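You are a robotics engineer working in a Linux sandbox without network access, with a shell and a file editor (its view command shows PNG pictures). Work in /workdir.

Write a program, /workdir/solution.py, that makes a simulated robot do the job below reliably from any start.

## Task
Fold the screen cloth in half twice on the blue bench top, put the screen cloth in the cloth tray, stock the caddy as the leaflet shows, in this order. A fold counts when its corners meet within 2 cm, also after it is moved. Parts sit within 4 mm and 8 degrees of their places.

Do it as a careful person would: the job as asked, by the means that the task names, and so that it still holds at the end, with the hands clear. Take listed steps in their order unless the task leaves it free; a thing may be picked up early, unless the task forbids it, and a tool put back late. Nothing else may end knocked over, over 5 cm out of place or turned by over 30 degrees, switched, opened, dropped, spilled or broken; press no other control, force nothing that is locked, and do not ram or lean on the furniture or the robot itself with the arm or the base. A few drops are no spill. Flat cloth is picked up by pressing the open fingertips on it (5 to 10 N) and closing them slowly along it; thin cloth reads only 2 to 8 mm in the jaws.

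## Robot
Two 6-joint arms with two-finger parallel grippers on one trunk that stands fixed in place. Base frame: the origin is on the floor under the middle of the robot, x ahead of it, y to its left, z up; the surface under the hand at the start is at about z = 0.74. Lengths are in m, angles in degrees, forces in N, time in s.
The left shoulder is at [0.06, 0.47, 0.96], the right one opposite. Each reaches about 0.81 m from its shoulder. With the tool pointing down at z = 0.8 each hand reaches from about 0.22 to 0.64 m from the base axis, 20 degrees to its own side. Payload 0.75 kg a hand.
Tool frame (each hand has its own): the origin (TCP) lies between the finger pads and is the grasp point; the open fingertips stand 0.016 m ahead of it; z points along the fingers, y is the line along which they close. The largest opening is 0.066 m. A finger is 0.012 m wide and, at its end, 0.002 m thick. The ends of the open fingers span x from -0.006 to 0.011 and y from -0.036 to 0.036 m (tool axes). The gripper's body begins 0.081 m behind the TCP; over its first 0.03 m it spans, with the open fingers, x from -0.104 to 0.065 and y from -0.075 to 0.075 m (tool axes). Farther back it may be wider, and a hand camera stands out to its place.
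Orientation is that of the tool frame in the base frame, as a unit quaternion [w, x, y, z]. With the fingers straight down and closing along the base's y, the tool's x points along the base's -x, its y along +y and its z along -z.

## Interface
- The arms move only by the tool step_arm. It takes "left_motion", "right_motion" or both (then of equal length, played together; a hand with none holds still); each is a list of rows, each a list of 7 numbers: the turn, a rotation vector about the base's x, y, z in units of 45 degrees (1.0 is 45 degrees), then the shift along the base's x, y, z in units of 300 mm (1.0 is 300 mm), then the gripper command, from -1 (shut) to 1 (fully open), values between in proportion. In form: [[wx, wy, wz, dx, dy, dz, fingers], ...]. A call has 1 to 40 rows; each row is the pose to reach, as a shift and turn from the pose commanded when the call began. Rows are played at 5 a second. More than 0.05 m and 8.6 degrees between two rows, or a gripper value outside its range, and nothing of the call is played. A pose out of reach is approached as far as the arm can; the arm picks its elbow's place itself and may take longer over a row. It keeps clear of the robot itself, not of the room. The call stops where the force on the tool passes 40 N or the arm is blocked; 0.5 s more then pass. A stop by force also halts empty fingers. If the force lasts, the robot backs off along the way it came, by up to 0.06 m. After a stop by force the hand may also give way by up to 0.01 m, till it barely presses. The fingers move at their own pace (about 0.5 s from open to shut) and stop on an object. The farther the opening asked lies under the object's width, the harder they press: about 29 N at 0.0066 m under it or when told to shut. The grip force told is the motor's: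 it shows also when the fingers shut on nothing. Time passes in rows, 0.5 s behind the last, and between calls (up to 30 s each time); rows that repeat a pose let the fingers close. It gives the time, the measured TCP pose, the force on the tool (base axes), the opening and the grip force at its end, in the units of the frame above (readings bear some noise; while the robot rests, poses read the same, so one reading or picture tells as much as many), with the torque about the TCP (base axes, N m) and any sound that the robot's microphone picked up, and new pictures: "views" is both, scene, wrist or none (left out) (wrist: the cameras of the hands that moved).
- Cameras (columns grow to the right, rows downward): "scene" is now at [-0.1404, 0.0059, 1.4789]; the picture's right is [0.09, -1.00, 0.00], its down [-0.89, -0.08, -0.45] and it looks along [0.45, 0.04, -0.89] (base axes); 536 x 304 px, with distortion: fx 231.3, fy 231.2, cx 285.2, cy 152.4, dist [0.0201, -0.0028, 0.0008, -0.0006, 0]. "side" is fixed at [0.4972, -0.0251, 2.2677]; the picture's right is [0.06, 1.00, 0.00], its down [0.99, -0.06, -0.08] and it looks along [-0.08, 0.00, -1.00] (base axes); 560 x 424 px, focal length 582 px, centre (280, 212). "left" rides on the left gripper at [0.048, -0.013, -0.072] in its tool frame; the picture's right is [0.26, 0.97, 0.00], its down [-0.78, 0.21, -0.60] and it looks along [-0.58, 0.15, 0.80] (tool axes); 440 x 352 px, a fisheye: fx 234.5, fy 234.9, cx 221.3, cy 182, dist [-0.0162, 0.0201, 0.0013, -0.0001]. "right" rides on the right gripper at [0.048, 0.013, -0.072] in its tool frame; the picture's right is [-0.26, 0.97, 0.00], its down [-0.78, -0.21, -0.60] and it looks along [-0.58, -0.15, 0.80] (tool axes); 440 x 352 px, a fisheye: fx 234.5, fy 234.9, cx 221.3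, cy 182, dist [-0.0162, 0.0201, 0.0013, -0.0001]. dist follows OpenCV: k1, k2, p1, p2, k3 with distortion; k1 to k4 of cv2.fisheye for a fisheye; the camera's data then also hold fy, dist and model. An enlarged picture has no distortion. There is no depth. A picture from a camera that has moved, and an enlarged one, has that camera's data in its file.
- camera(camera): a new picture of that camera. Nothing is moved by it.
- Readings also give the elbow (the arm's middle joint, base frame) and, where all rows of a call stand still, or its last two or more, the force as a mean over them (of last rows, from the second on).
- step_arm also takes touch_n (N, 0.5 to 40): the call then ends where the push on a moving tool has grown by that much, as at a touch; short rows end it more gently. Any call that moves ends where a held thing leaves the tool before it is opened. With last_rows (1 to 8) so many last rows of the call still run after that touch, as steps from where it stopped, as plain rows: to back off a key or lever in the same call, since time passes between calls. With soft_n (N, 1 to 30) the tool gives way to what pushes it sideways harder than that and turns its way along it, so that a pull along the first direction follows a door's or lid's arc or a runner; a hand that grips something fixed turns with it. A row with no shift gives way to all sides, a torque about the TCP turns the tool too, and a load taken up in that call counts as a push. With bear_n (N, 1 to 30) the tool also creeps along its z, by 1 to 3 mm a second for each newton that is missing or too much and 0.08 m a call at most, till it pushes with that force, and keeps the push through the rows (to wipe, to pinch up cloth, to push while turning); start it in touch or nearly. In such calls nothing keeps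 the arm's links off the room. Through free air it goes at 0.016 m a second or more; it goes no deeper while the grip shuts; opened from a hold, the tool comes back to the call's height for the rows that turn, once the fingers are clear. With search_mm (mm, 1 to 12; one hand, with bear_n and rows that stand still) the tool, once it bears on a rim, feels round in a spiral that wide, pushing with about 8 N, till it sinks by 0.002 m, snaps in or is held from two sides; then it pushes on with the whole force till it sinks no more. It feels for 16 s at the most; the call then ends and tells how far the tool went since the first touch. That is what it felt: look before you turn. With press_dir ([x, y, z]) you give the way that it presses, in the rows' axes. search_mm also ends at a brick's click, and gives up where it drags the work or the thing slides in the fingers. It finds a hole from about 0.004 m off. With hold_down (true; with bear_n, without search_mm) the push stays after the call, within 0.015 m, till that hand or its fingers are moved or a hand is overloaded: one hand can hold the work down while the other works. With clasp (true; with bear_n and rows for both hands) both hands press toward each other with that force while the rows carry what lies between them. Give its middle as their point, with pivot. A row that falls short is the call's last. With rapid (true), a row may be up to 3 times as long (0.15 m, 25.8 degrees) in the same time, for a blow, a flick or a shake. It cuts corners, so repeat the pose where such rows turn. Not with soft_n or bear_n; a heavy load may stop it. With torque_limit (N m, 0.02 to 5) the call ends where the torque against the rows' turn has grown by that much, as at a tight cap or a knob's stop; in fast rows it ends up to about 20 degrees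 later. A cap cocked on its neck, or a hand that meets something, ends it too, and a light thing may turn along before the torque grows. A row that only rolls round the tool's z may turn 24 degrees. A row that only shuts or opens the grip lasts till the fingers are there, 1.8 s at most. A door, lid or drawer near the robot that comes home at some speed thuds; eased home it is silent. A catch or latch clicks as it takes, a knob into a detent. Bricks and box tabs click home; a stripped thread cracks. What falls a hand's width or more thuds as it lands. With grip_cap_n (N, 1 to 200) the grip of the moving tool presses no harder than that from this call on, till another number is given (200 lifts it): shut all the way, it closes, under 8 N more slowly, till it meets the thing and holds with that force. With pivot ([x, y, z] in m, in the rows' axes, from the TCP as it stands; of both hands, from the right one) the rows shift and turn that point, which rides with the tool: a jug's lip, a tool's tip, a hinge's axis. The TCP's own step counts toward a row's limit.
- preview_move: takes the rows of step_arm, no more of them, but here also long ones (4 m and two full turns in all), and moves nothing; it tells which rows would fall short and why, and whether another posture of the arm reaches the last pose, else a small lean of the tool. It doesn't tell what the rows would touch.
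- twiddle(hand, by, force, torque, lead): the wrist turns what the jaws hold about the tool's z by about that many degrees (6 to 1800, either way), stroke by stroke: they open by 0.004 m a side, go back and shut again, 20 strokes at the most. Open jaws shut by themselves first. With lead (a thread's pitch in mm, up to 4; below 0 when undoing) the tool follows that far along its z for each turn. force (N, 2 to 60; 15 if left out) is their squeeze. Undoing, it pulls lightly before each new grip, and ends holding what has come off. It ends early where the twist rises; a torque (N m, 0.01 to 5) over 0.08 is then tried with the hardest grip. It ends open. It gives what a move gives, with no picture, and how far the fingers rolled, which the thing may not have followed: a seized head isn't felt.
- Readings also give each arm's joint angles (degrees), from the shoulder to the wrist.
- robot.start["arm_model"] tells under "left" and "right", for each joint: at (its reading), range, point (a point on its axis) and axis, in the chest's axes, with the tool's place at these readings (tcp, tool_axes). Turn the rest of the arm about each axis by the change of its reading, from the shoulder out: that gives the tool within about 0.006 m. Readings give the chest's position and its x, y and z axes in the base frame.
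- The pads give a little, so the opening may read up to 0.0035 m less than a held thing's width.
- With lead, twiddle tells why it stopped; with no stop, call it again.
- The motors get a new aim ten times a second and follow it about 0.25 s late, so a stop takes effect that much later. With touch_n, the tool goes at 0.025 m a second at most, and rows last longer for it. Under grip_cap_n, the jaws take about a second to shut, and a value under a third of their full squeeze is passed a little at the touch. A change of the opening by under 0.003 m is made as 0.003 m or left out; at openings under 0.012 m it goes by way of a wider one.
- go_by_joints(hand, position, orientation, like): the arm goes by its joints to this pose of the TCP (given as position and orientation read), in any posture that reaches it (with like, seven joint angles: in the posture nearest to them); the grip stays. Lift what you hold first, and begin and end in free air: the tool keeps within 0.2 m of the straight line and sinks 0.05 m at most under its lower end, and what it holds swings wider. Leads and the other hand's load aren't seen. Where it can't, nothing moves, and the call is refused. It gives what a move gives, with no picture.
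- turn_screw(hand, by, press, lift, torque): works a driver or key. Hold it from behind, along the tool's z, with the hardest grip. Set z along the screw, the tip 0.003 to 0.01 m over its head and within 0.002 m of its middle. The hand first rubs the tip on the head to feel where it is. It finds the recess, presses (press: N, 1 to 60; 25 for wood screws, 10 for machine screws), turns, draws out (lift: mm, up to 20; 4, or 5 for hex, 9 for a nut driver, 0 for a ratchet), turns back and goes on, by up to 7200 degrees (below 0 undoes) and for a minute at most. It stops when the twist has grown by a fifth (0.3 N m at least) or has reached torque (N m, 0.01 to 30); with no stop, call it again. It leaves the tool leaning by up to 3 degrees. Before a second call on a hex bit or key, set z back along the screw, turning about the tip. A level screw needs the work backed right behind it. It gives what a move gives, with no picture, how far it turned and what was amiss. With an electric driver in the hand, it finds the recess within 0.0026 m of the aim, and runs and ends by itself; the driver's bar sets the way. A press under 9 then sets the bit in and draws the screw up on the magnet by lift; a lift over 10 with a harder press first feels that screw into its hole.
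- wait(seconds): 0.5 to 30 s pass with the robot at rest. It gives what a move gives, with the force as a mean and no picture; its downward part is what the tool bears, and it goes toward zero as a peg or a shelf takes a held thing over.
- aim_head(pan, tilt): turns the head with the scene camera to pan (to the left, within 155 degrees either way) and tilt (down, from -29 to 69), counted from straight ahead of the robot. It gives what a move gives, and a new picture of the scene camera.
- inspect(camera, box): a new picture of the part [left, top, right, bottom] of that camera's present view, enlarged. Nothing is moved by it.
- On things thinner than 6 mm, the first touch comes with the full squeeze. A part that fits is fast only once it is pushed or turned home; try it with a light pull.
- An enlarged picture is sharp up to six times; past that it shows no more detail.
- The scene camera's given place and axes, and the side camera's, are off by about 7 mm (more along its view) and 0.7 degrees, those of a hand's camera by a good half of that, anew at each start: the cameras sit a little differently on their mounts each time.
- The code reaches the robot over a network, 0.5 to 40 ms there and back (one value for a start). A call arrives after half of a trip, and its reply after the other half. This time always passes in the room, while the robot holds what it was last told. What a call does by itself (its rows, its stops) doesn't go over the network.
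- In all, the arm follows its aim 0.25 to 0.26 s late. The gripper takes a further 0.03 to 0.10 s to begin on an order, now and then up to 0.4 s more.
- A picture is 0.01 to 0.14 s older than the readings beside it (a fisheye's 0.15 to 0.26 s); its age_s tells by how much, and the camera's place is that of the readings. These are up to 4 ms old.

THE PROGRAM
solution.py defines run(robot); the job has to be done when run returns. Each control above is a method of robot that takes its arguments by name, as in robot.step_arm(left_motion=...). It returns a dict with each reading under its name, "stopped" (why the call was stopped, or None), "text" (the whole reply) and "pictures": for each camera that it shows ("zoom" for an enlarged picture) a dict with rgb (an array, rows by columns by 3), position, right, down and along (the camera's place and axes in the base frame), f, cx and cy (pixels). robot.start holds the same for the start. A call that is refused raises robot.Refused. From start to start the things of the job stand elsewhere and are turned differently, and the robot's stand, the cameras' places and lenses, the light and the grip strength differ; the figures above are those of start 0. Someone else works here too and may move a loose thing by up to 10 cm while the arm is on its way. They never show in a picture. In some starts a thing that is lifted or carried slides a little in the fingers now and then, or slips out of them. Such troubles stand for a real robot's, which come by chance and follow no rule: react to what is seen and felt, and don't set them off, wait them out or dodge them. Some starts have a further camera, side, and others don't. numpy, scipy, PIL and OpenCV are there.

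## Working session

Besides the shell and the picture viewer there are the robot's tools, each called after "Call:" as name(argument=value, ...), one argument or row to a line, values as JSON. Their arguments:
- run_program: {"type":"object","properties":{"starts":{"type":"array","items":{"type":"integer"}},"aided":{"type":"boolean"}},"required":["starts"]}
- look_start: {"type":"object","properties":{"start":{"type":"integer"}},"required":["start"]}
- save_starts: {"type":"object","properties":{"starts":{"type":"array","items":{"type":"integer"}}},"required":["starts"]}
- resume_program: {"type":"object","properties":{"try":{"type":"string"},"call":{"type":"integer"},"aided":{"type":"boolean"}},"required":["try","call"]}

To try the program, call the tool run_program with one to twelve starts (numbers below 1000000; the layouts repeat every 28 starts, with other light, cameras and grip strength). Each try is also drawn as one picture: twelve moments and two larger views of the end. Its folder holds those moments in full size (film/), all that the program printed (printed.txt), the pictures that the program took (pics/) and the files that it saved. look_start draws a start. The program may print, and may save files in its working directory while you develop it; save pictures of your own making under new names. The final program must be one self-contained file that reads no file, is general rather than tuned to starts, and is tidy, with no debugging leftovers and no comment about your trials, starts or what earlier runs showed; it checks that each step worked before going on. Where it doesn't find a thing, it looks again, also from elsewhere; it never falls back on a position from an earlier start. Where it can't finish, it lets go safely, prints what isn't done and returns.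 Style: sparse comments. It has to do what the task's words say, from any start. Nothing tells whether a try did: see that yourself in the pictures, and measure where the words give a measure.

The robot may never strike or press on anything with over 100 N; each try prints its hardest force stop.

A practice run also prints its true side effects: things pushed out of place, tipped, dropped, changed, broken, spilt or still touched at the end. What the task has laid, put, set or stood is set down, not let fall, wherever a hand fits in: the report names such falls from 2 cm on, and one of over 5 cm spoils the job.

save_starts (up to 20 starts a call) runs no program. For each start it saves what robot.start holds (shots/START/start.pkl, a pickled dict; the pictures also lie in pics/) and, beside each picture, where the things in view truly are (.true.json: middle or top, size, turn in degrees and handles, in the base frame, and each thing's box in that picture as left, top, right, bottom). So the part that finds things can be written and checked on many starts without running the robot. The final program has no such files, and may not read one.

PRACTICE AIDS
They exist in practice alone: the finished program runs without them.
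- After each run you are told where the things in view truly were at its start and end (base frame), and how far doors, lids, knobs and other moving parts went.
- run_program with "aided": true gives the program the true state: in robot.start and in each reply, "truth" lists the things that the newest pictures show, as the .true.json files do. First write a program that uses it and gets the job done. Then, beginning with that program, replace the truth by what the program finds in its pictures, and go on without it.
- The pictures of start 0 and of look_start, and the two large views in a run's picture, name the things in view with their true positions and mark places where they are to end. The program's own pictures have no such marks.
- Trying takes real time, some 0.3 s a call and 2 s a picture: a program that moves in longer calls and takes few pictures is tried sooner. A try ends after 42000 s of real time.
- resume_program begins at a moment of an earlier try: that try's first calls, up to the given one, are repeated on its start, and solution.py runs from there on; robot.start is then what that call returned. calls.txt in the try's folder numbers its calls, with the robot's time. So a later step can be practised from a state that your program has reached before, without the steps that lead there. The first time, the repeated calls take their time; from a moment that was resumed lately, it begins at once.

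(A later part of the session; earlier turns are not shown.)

View /workdir/v/a.png

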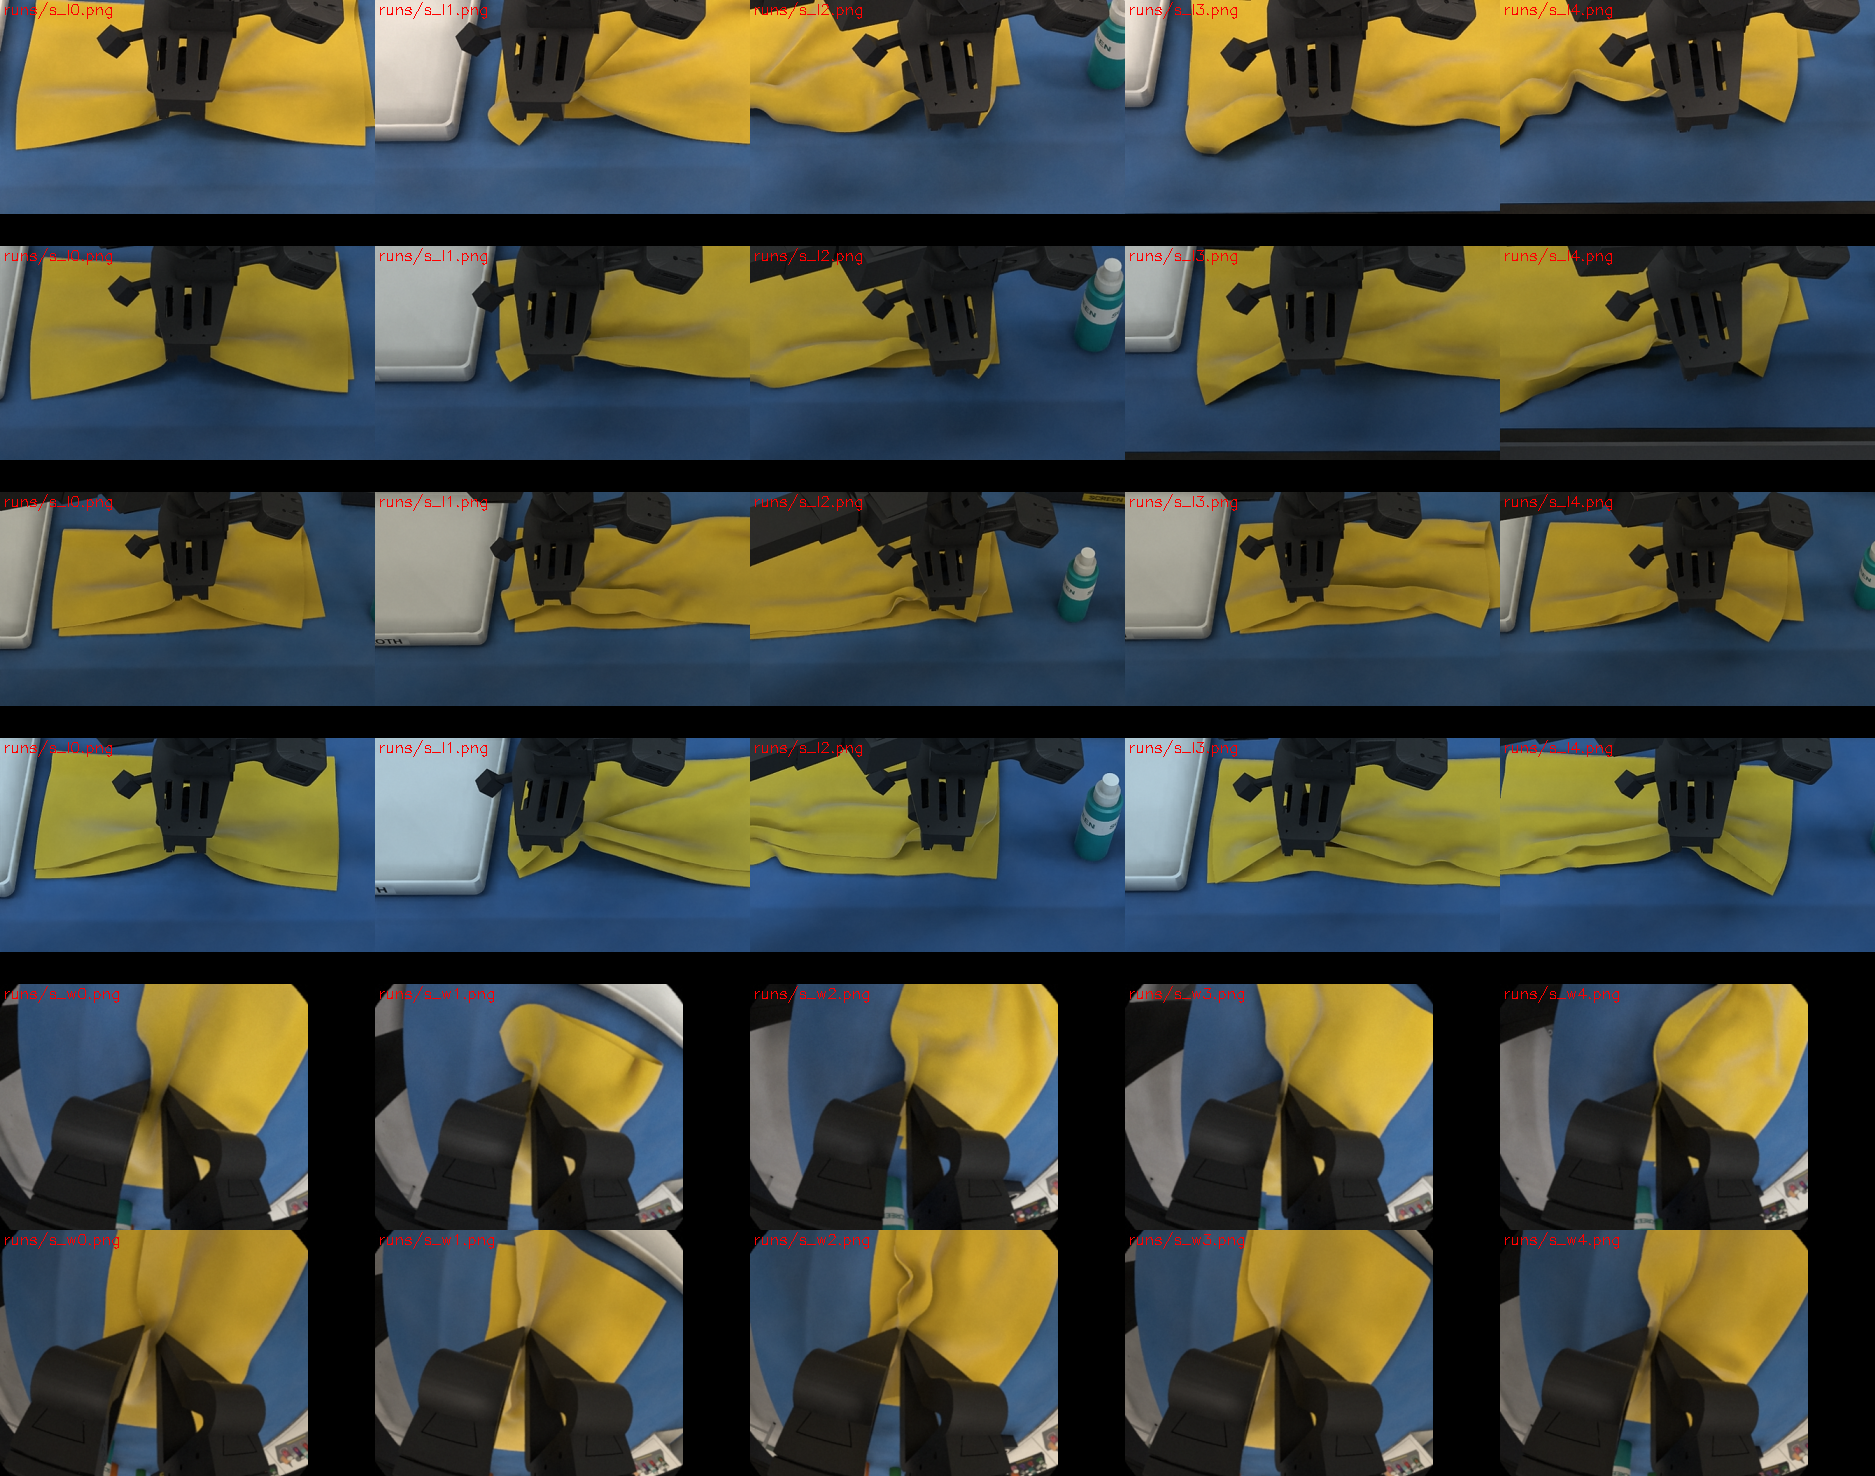

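```bash
cd /workdir; ls src exp tools; wc -l src/* exp/* tools/*
```

```text
exp:
com.py
dbg.py
e1.py
e10.py
e11.py
e2.py
e3.py
e4.py
e5.py
e6.py
e7.py
e8.py
e9.py
lib.py

src:
a_base.py
b_rig.py
c_see.py

tools:
an1.py
an2.py
an3.py
an4.py
an5.py
an6.py
an7.py
an8.py
cam.py
kin.py
lint.py
mk.sh
mont.py
t_tips.py
t_tips2.py
tab.py
tab2.py
  168 src/a_base.py
  266 src/b_rig.py
  119 src/c_see.py
   54 exp/com.py
   17 exp/dbg.py
   18 exp/e1.py
   23 exp/e10.py
   28 exp/e11.py
   43 exp/e2.py
   27 exp/e3.py
   22 exp/e4.py
   33 exp/e5.py
   26 exp/e6.py
   42 exp/e7.py
   20 exp/e8.py
   18 exp/e9.py
   64 exp/lib.py
   27 tools/an1.py
    8 tools/an2.py
   51 tools/an3.py
   33 tools/an4.py
   14 tools/an5.py
   13 tools/an6.py
   17 tools/an7.py
   13 tools/an8.py
   24 tools/cam.py
   27 tools/kin.py
   24 tools/lint.py
    2 tools/mk.sh
   13 tools/mont.py
   15 tools/t_tips.py
   21 tools/t_tips2.py
   12 tools/tab.py
   16 tools/tab2.py
 1318 total
```

```bash
cd /workdir; cat src/a_base.py src/b_rig.py
```

```text
"""Fold the screen cloth twice, lay it in its tray and stock the cleaning caddy."""
import cv2
import numpy as np
from scipy.ndimage import gaussian_filter1d
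from scipy.optimize import least_squares
from scipy.spatial import cKDTree
from scipy.spatial.transform import Rotation

HANDS = ("left", "right")
BENCH = 0.74
CLOTH_Z = BENCH + 0.001
CLOTH_SIDE = 0.30
TIP = 0.016
PAD_X = 0.003
FULL_GAP = 0.066
UP = np.array([0.0, 0.0, 1.0])


class Failed(Exception):
    pass


def norm(v):
    return np.linalg.norm(v, axis=-1)


def unit(v):
    v = np.asarray(v, float)
    return v / (norm(v)[..., None] + 1e-12)


def left_of(v):
    return np.stack([-v[..., 1], v[..., 0]], -1)


def cross2(a, b):
    return a[..., 0] * b[..., 1] - a[..., 1] * b[..., 0]


def bearing(v):
    return np.degrees(np.arctan2(v[..., 1], v[..., 0]))


def toward(degrees):
    return np.stack([np.cos(np.radians(degrees)), np.sin(np.radians(degrees))], -1)


def wrap(degrees):
    return (degrees + 180) % 360 - 180


def at(xy, z):
    xy = np.asarray(xy, float)[..., :2]
    return np.concatenate([xy, np.broadcast_to(z, xy.shape[:-1])[..., None]], -1)


def turn(v):
    return cv2.Rodrigues(np.asarray(v, float))[0]


def turn_of(R):
    return Rotation.from_matrix(R).as_rotvec()


def axes(pose):
    """A pose is x, y, z, heading of the tool's -x, tilt of the fingers toward it, roll."""
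    h, t, r = np.radians(pose[3:6])
    return turn([0, 0, h]) @ turn([0, -t, 0]) @ turn([r, 0, 0]) @ np.diag([-1.0, 1.0, -1.0])


def pose_of(p, R):
    h, t, r = Rotation.from_matrix(R @ np.diag([-1.0, 1.0, -1.0])).as_euler("ZYX", degrees=True)
    return np.array([*p, h, -t, r])


def raised(pose, by):
    return np.asarray(pose, float) + [0, 0, by, 0, 0, 0]


def rigid_fit(a, b):
    """Angle in degrees and shift that lay the plane points a on b."""
    a0, b0 = a - a.mean(0), b - b.mean(0)
    angle = np.degrees(np.arctan2(cross2(a0, b0).sum(), (a0 * b0).sum()))
    return angle, b.mean(0) - spun(a.mean(0), angle)


def spun(xy, degrees):
    c, s = toward(degrees)
    return np.asarray(xy) @ np.array([[c, s], [-s, c]])


class View:
    """A picture with its lens; p and R are the camera's calibrated place and axes."""

    def __init__(self, picture, owner):
        self.owner = owner
        self.rgb = np.asarray(picture["rgb"], np.float32)
        self.f = np.array([picture["f"], picture.get("fy", picture["f"])])
        self.centre = np.array([picture["cx"], picture["cy"]])
        self.lens, self.dist = picture.get("model"), picture.get("dist")
        R = Rotation.from_matrix(np.array([picture[k] for k in ("right", "down", "along")]).T).as_matrix()
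        self.given = self.p, self.R = np.array(picture["position"], float), R
        self.size = np.array(self.rgb.shape[1::-1])

    def bend(self, d):
        x, y, z = d[..., 0], d[..., 1], d[..., 2]
        if self.lens == "fisheye":
            r = np.hypot(x, y) + 1e-12
            t = np.arctan2(r, z)
            return d[..., :2] * (t * np.polyval([*self.dist[::-1], 1], t * t) / r)[..., None]
        z = np.maximum(z, 1e-3)
        a, b = x / z, y / z
        if self.dist is None:
            return np.stack([a, b], -1)
        k1, k2, p1, p2, k3 = self.dist
        r2 = np.minimum(a * a + b * b, 4)
        m = 1 + r2 * (k1 + r2 * (k2 + r2 * k3))
        return np.stack([a * m + 2 * p1 * a * b + p2 * (r2 + 2 * a * a),
                         b * m + 2 * p2 * a * b + p1 * (r2 + 2 * b * b)], -1)

    def pixel(self, points):
        return self.centre + self.f * self.bend((np.asarray(points) - self.p) @ self.R)

    def rays(self, pixels):
        want = (np.asarray(pixels, float) - self.centre) / self.f
        guess = want.copy()
        for _ in range(8):
            if self.lens == "fisheye":
                t = norm(guess)[..., None] + 1e-12
                d = np.concatenate([guess / t * np.sin(t), np.cos(t)], -1)
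            else:
                d = at(guess, 1.0)
            guess += want - self.bend(d)
        return unit(d)

    def ground(self, pixels, z):
        return meet_level(self.p, self.R, self.rays(pixels), z)

    def shows(self, pixels, margin=2):
        return ((pixels >= margin) & (pixels < self.size - 1 - margin)).all(-1)


def meet_level(p, R, rays, z):
    d = rays @ R.T
    return p[:2] + d[..., :2] * ((z - p[2]) / np.minimum(d[..., 2], -1e-3))[..., None]


def sample(image, pixels, outside=0.0):
    flat = np.asarray(pixels, np.float32).reshape(-1, 2)
    n = len(flat)
    grid = np.concatenate([flat, np.zeros((1024 - n % 1024, 2), np.float32)]).reshape(-1, 1024, 2)
    out = cv2.remap(image, grid, None, cv2.INTER_LINEAR, borderValue=(outside,) * 4)
    return out.reshape((-1,) + image.shape[2:])[:n].reshape(pixels.shape[:-1] + image.shape[2:])


def blur(image, sigma):
    return cv2.GaussianBlur(np.asarray(image, np.float32), (0, 0), sigma)


def disc(radius):
    return cv2.getStructuringElement(cv2.MORPH_ELLIPSE, (2 * radius + 1,) * 2)


def grown(mask, radius):
    change = cv2.dilate if radius > 0 else cv2.erode
    return change(mask.astype(np.uint8), disc(abs(radius))) > 0


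class Arm:
    JOINTS = [0, 1, 3, 4, 5, 6]
    PLAY = np.radians([0.15, 0.85, 0.4, 0.12, 0.28, 0.1])
    REACH = 0.592

    def __init__(self, start, hand):
        model, chest = start["arm_model"][hand], np.array(start["chest position"])
        self.home = np.radians(model["at"])[self.JOINTS]
        self.range = np.radians(model["range"])[self.JOINTS]
        self.points = np.array(model["point"])[self.JOINTS] + chest
        self.dirs = unit(np.array(model["axis"])[self.JOINTS])
        self.tcp = np.array(model["tcp"]) + chest
        self.tool = Rotation.from_matrix(np.array(model["tool_axes"]).T).as_matrix()
        self.shoulder = self.points[1]
        self.hand_length = norm(self.tcp - self.points[4])
        self.slack = np.zeros(6)
        self.order = float(np.clip(start[hand + "_finger_gap"], 0, FULL_GAP))

    def chain(self, q):
        R, t, points, dirs = np.eye(3), np.zeros(3), [], []
        for point, axis, angle in zip(self.points, self.dirs, q - self.home):
            points.append(R @ point + t)
            dirs.append(R @ axis)
            Q = turn(dirs[-1] * angle)
            R, t = Q @ R, Q @ (t - points[-1]) + points[-1]
        return R @ self.tcp + t, R @ self.tool, np.array(points), np.array(dirs)

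    def forward(self, q):
        return self.chain(q)[:2]

    def inverse(self, p, R, q):
        wrist = p - R[:, 2] * self.hand_length - self.shoulder
        p = p - unit(wrist) * max(0.0, norm(wrist) - self.REACH - 0.009)
        for _ in range(40):
            here, now, points, dirs = self.chain(q)
            miss = np.r_[p - here, turn_of(R @ now.T)]
            if np.abs(miss).max() < 2e-5:
                break
            J = np.c_[np.cross(dirs, here - points), dirs].T
            step = np.linalg.solve(J.T @ J + 1e-6 * np.eye(6), J.T @ miss)
            q = q + step / max(1.0, np.abs(step).max() / 0.3)
        return q

    def stretch(self, pose):
        return norm(pose[:3] - axes(pose)[:, 2] * self.hand_length - self.shoulder)

    def outward(self, xy):
        return bearing(np.asarray(xy)[..., :2] - self.shoulder[:2])

    def unwound(self, pose):
        """The same pose, its heading counted the way that the wrist can roll to it."""
        pose = np.array(pose, float)
        out = self.outward(pose)
        pose[3] = out + wrap(pose[3] - out)
        return pose


class Calibration:
    """Errors of the scene camera, the joints and the hand cameras, fitted to all that was seen."""
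    SPAN = {"scene": slice(0, 6), "left": slice(6, 21), "right": slice(21, 36)}
    HAND_SPREAD = np.r_[[0.005] * 3, np.radians([0.4] * 3 + [1.5, 1, 1, 3, 3, 2]), [0.008] * 3]
    SPREAD = np.r_[[0.009] * 3, np.radians([0.7] * 3), HAND_SPREAD, HAND_SPREAD]

    def __init__(self, arms):
        self.arms, self.x, self.terms = arms, np.zeros(36), []

    def joint_error(self, hand, x=None):
        x = (self.x if x is None else x)[self.SPAN[hand]]
        arm = self.arms[hand]
        return x[6:12], x[12:] + arm.tcp - arm.forward(arm.home + x[6:12])[0]

    def carried(self, hand, q, p, R, x=None):
        """Where something truly is that the readings at joints q put at p, R."""
        offset, shift = self.joint_error(hand, x)
        (a, A), (b, B) = self.arms[hand].forward(q), self.arms[hand].forward(q + offset)
        return B @ A.T @ (p - a) + b + shift, B @ A.T @ R

    def mounted(self, view, x):
        (p, R), error = view.given, x[self.SPAN[view.owner]]
        return p + R @ error[:3], R @ turn(error[3:6])

    def camera(self, view, x):
        p, R = self.mounted(view, x)
        return (p, R) if view.owner == "scene" else self.carried(view.owner, view.q, p, R, x)

    def place(self, view):
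        view.p, view.R = self.camera(view, self.x)
        if view.owner != "scene":
            view.tool = self.carried(view.owner, view.q, *view.read_tool)
        return view

    def add_tips(self, view, tips, pixels):
        p, R = view.read_tool
        points, rays = p + tips @ R.T, view.rays(pixels)

        def miss(x):
            c, C = self.mounted(view, x)
            return np.cross(unit((points - c) @ C), rays)[:, :2].ravel() / 0.004
        self.terms.append(((view.owner,), miss))

    def add_shared(self, view, pixels, scene, scene_pixels, z, spread, across=None):
        """Points on a level that both views show; with across, only that direction is known."""
        rays, scene_rays = view.rays(pixels), scene.rays(scene_pixels)

        def miss(x):
            d = meet_level(*self.camera(view, x), rays, z) - meet_level(*self.camera(scene, x), scene_rays, z)
            return (d.ravel() if across is None else (d * across).sum(1)) / spread
        self.terms.append(((view.owner, "scene"), miss))

    def add_pattern(self, view, pixels, pattern, z, spread):
        rays = view.rays(pixels)

        def miss(x):
            seen = meet_level(*self.camera(view, x), rays, z)
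            angle, shift = rigid_fit(pattern, seen)
            return (spun(pattern, angle) + shift - seen).ravel() / spread
        self.terms.append(((view.owner,), miss))

    def add_touch(self, hand, q, tip, z):
        self.terms.append(((hand,), lambda x: (self.carried(hand, q, tip, np.eye(3), x)[0][2:] - z) / 0.0015))

    def solve(self, rounds=4):
        for _ in range(rounds):
            H, g = np.eye(36), self.x / self.SPREAD
            for owners, miss in self.terms:
                r = miss(self.x)
                J = np.zeros((len(r), 36))
                for i in np.concatenate([np.arange(36)[self.SPAN[o]] for o in owners]):
                    x = self.x.copy()
                    x[i] += 1e-3 * self.SPREAD[i]
                    J[:, i] = (miss(x) - r) / 1e-3
                w = 1 / (1 + (r / 1.5) ** 2)
                H, g = H + J.T @ (J * w[:, None]), g + J.T @ (r * w)
            self.x = self.x - np.linalg.solve(H, g) * self.SPREAD


class Rig:
    """The robot in calibrated poses, with the play of its joints taken up."""

    def __init__(self, robot):
        self.robot, self.reading = robot, dict(robot.start)
        self.arms = {hand: Arm(robot.start, hand) for hand in HANDS}
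        self.calibration = Calibration(self.arms)
        self.whole = View(robot.start["pictures"]["scene"], "scene")

    def note(self, reply):
        self.reading.update(reply)
        return reply

    def read_tool(self, hand):
        w, x, y, z = self.reading[hand + "_orientation"]
        return np.array(self.reading[hand + "_position"]), Rotation.from_quat([x, y, z, w]).as_matrix()

    def joints(self, hand):
        rough = np.radians(self.reading[hand + "_joint angles"])[Arm.JOINTS]
        return self.arms[hand].inverse(*self.read_tool(hand), rough)

    def pose(self, hand):
        true = self.calibration.carried(hand, self.joints(hand), *self.read_tool(hand))
        return self.arms[hand].unwound(pose_of(*true))

    def gap(self, hand):
        return self.reading[hand + "_finger_gap"]

    def aim_head(self, pan, tilt):
        self.whole = View(self.note(self.robot.aim_head(pan=pan, tilt=tilt))["pictures"]["scene"], "scene")

    def scene(self):
        self.whole = View(self.robot.camera(camera="scene")["pictures"]["scene"], "scene")
        return self.calibration.place(self.whole)

    def zoom(self, points):
        """An enlarged scene picture that holds these points."""
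        pixels = self.calibration.place(self.whole).pixel(np.reshape(points, (-1, 3)))
        size = self.whole.size
        half = size / 2 * np.clip(((np.ptp(pixels, axis=0) + 6) / size).max(), 1 / 6, 1)
        middle = np.clip((pixels.min(0) + pixels.max(0)) / 2, half, size - half)
        box = [int(v) for v in np.r_[middle - half, middle + half]]
        return self.calibration.place(View(self.robot.inspect(camera="scene", box=box)["pictures"]["zoom"], "scene"))

    def wrist(self, hand):
        view = View(self.robot.camera(camera=hand)["pictures"][hand], hand)
        view.q, view.read_tool, view.gap = self.joints(hand), self.read_tool(hand), self.gap(hand)
        return self.calibration.place(view)

    def move(self, paths, gaps=None, pace=0.03, rest=1, **options):
        """Leads each hand through its poses, all in step; False if the way was cut short."""
        paths = {h: np.array([self.pose(h)] + [self.arms[h].unwound(p) for p in np.reshape(path, (-1, 6))])
                 for h, path in paths.items()}
        length = np.max([np.maximum(norm(np.diff(p[:, :3], axis=0)) / pace, norm(np.diff(p[:, 3:], axis=0)) / 5.5)
                         for p in paths.values()], axis=0)
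        marks = np.concatenate([k + np.linspace(0, 1, int(n) + 2)[1:] for k, n in enumerate(length)])
        marks = np.r_[marks, [marks[-1]] * rest]
        for hand, gap in (gaps or {}).items():
            self.arms[hand].order = gap
        for part in np.array_split(marks, (len(marks) + 39) // 40):
            motions, aims = {}, {}
            for hand, path in paths.items():
                poses = np.array([np.interp(part, np.arange(len(path)), column) for column in path.T]).T
                motions[hand + "_motion"], aims[hand] = self.rows(hand, poses)
            reply = self.note(self.robot.step_arm(**motions, **options))
            for hand, aim in aims.items():
                self.arms[hand].slack = np.clip(aim - self.joints(hand), -Arm.PLAY, Arm.PLAY)
            if reply["stopped"]:
                return False
        return True

    def rows(self, hand, poses):
        arm, q, rows = self.arms[hand], self.joints(hand), []
        offset, shift = self.calibration.joint_error(hand)
        slack = arm.slack
        p0, R0 = arm.forward(q + slack)
        step = np.zeros(6)
        for pose in poses:
            q_next = arm.inverse(pose[:3] - shift, axes(pose), q + offset) - offset
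            slack, q = np.clip(slack + 8 * (q_next - q), -Arm.PLAY, Arm.PLAY), q_next
            p, R = arm.forward(q + slack)
            want = np.r_[turn_of(R @ R0.T), p - p0]
            change = np.r_[turn_of(turn(want[:3]) @ turn(step[:3]).T), want[3:] - step[3:]]
            change /= max(1.0, norm(change[:3]) / np.radians(8.4), norm(change[3:]) / 0.049)
            step = np.r_[turn_of(turn(change[:3]) @ turn(step[:3])), step[3:] + change[3:]]
            rows.append([*(step[:3] / (np.pi / 4)).tolist(), *(step[3:] / 0.3).tolist(), self.jaws(arm.order)])
        return rows, q + slack

    @staticmethod
    def jaws(gap):
        return float(np.clip(2 * gap / FULL_GAP - 1, -1, 1))

    def settle(self, goals, within=0.0015, tries=4, **options):
        for _ in range(tries):
            off = {h: goal for h, goal in goals.items() if self.miss(h, goal) > within}
            if not off:
                break
            if not self.move(off, pace=0.012, **options):
                return False
        return True

    def press(self, goals, depth=0.005, stride=0.003):
        """Lowers the hands till they bear on what lies under them, keeping them level."""
        lost = dict.fromkeys(goals, 0.0)
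        for _ in range(16):
            before, aims = {h: self.pose(h) for h in goals}, {}
            for hand, goal in goals.items():
                if lost[hand] < depth or abs(before[hand][5] - goal[5]) > 0.35:
                    step = stride if lost[hand] < depth else 0.0003
                    aims[hand] = np.r_[goal[:2], before[hand][2] - step, goal[3:]]
            if not aims or not self.move(aims, pace=0.012):
                break
            for hand, aim in aims.items():
                short = self.pose(hand)[2] - aim[2]
                lost[hand] = lost[hand] + short if self.reading[hand + "_force"][2] > 4 or short > 0.002 else 0.0
        return min(lost.values()) >= depth

    def miss(self, hand, goal):
        pose = self.pose(hand)
        return max(norm(pose[:3] - goal[:3]), 0.08 * norm(turn_of(axes(goal) @ axes(pose).T)))

    def grip(self, gaps, rows=1, rest=0, **options):
        motions = {}
        for hand, gap in gaps.items():
            steps = np.r_[np.linspace(self.arms[hand].order, gap, rows + 1)[1:], [gap] * rest]
            motions[hand + "_motion"] = [[0.0] * 6 + [self.jaws(g)] for g in steps]
            self.arms[hand].order = gap
        return self.note(self.robot.step_arm(**motions, **options))
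```

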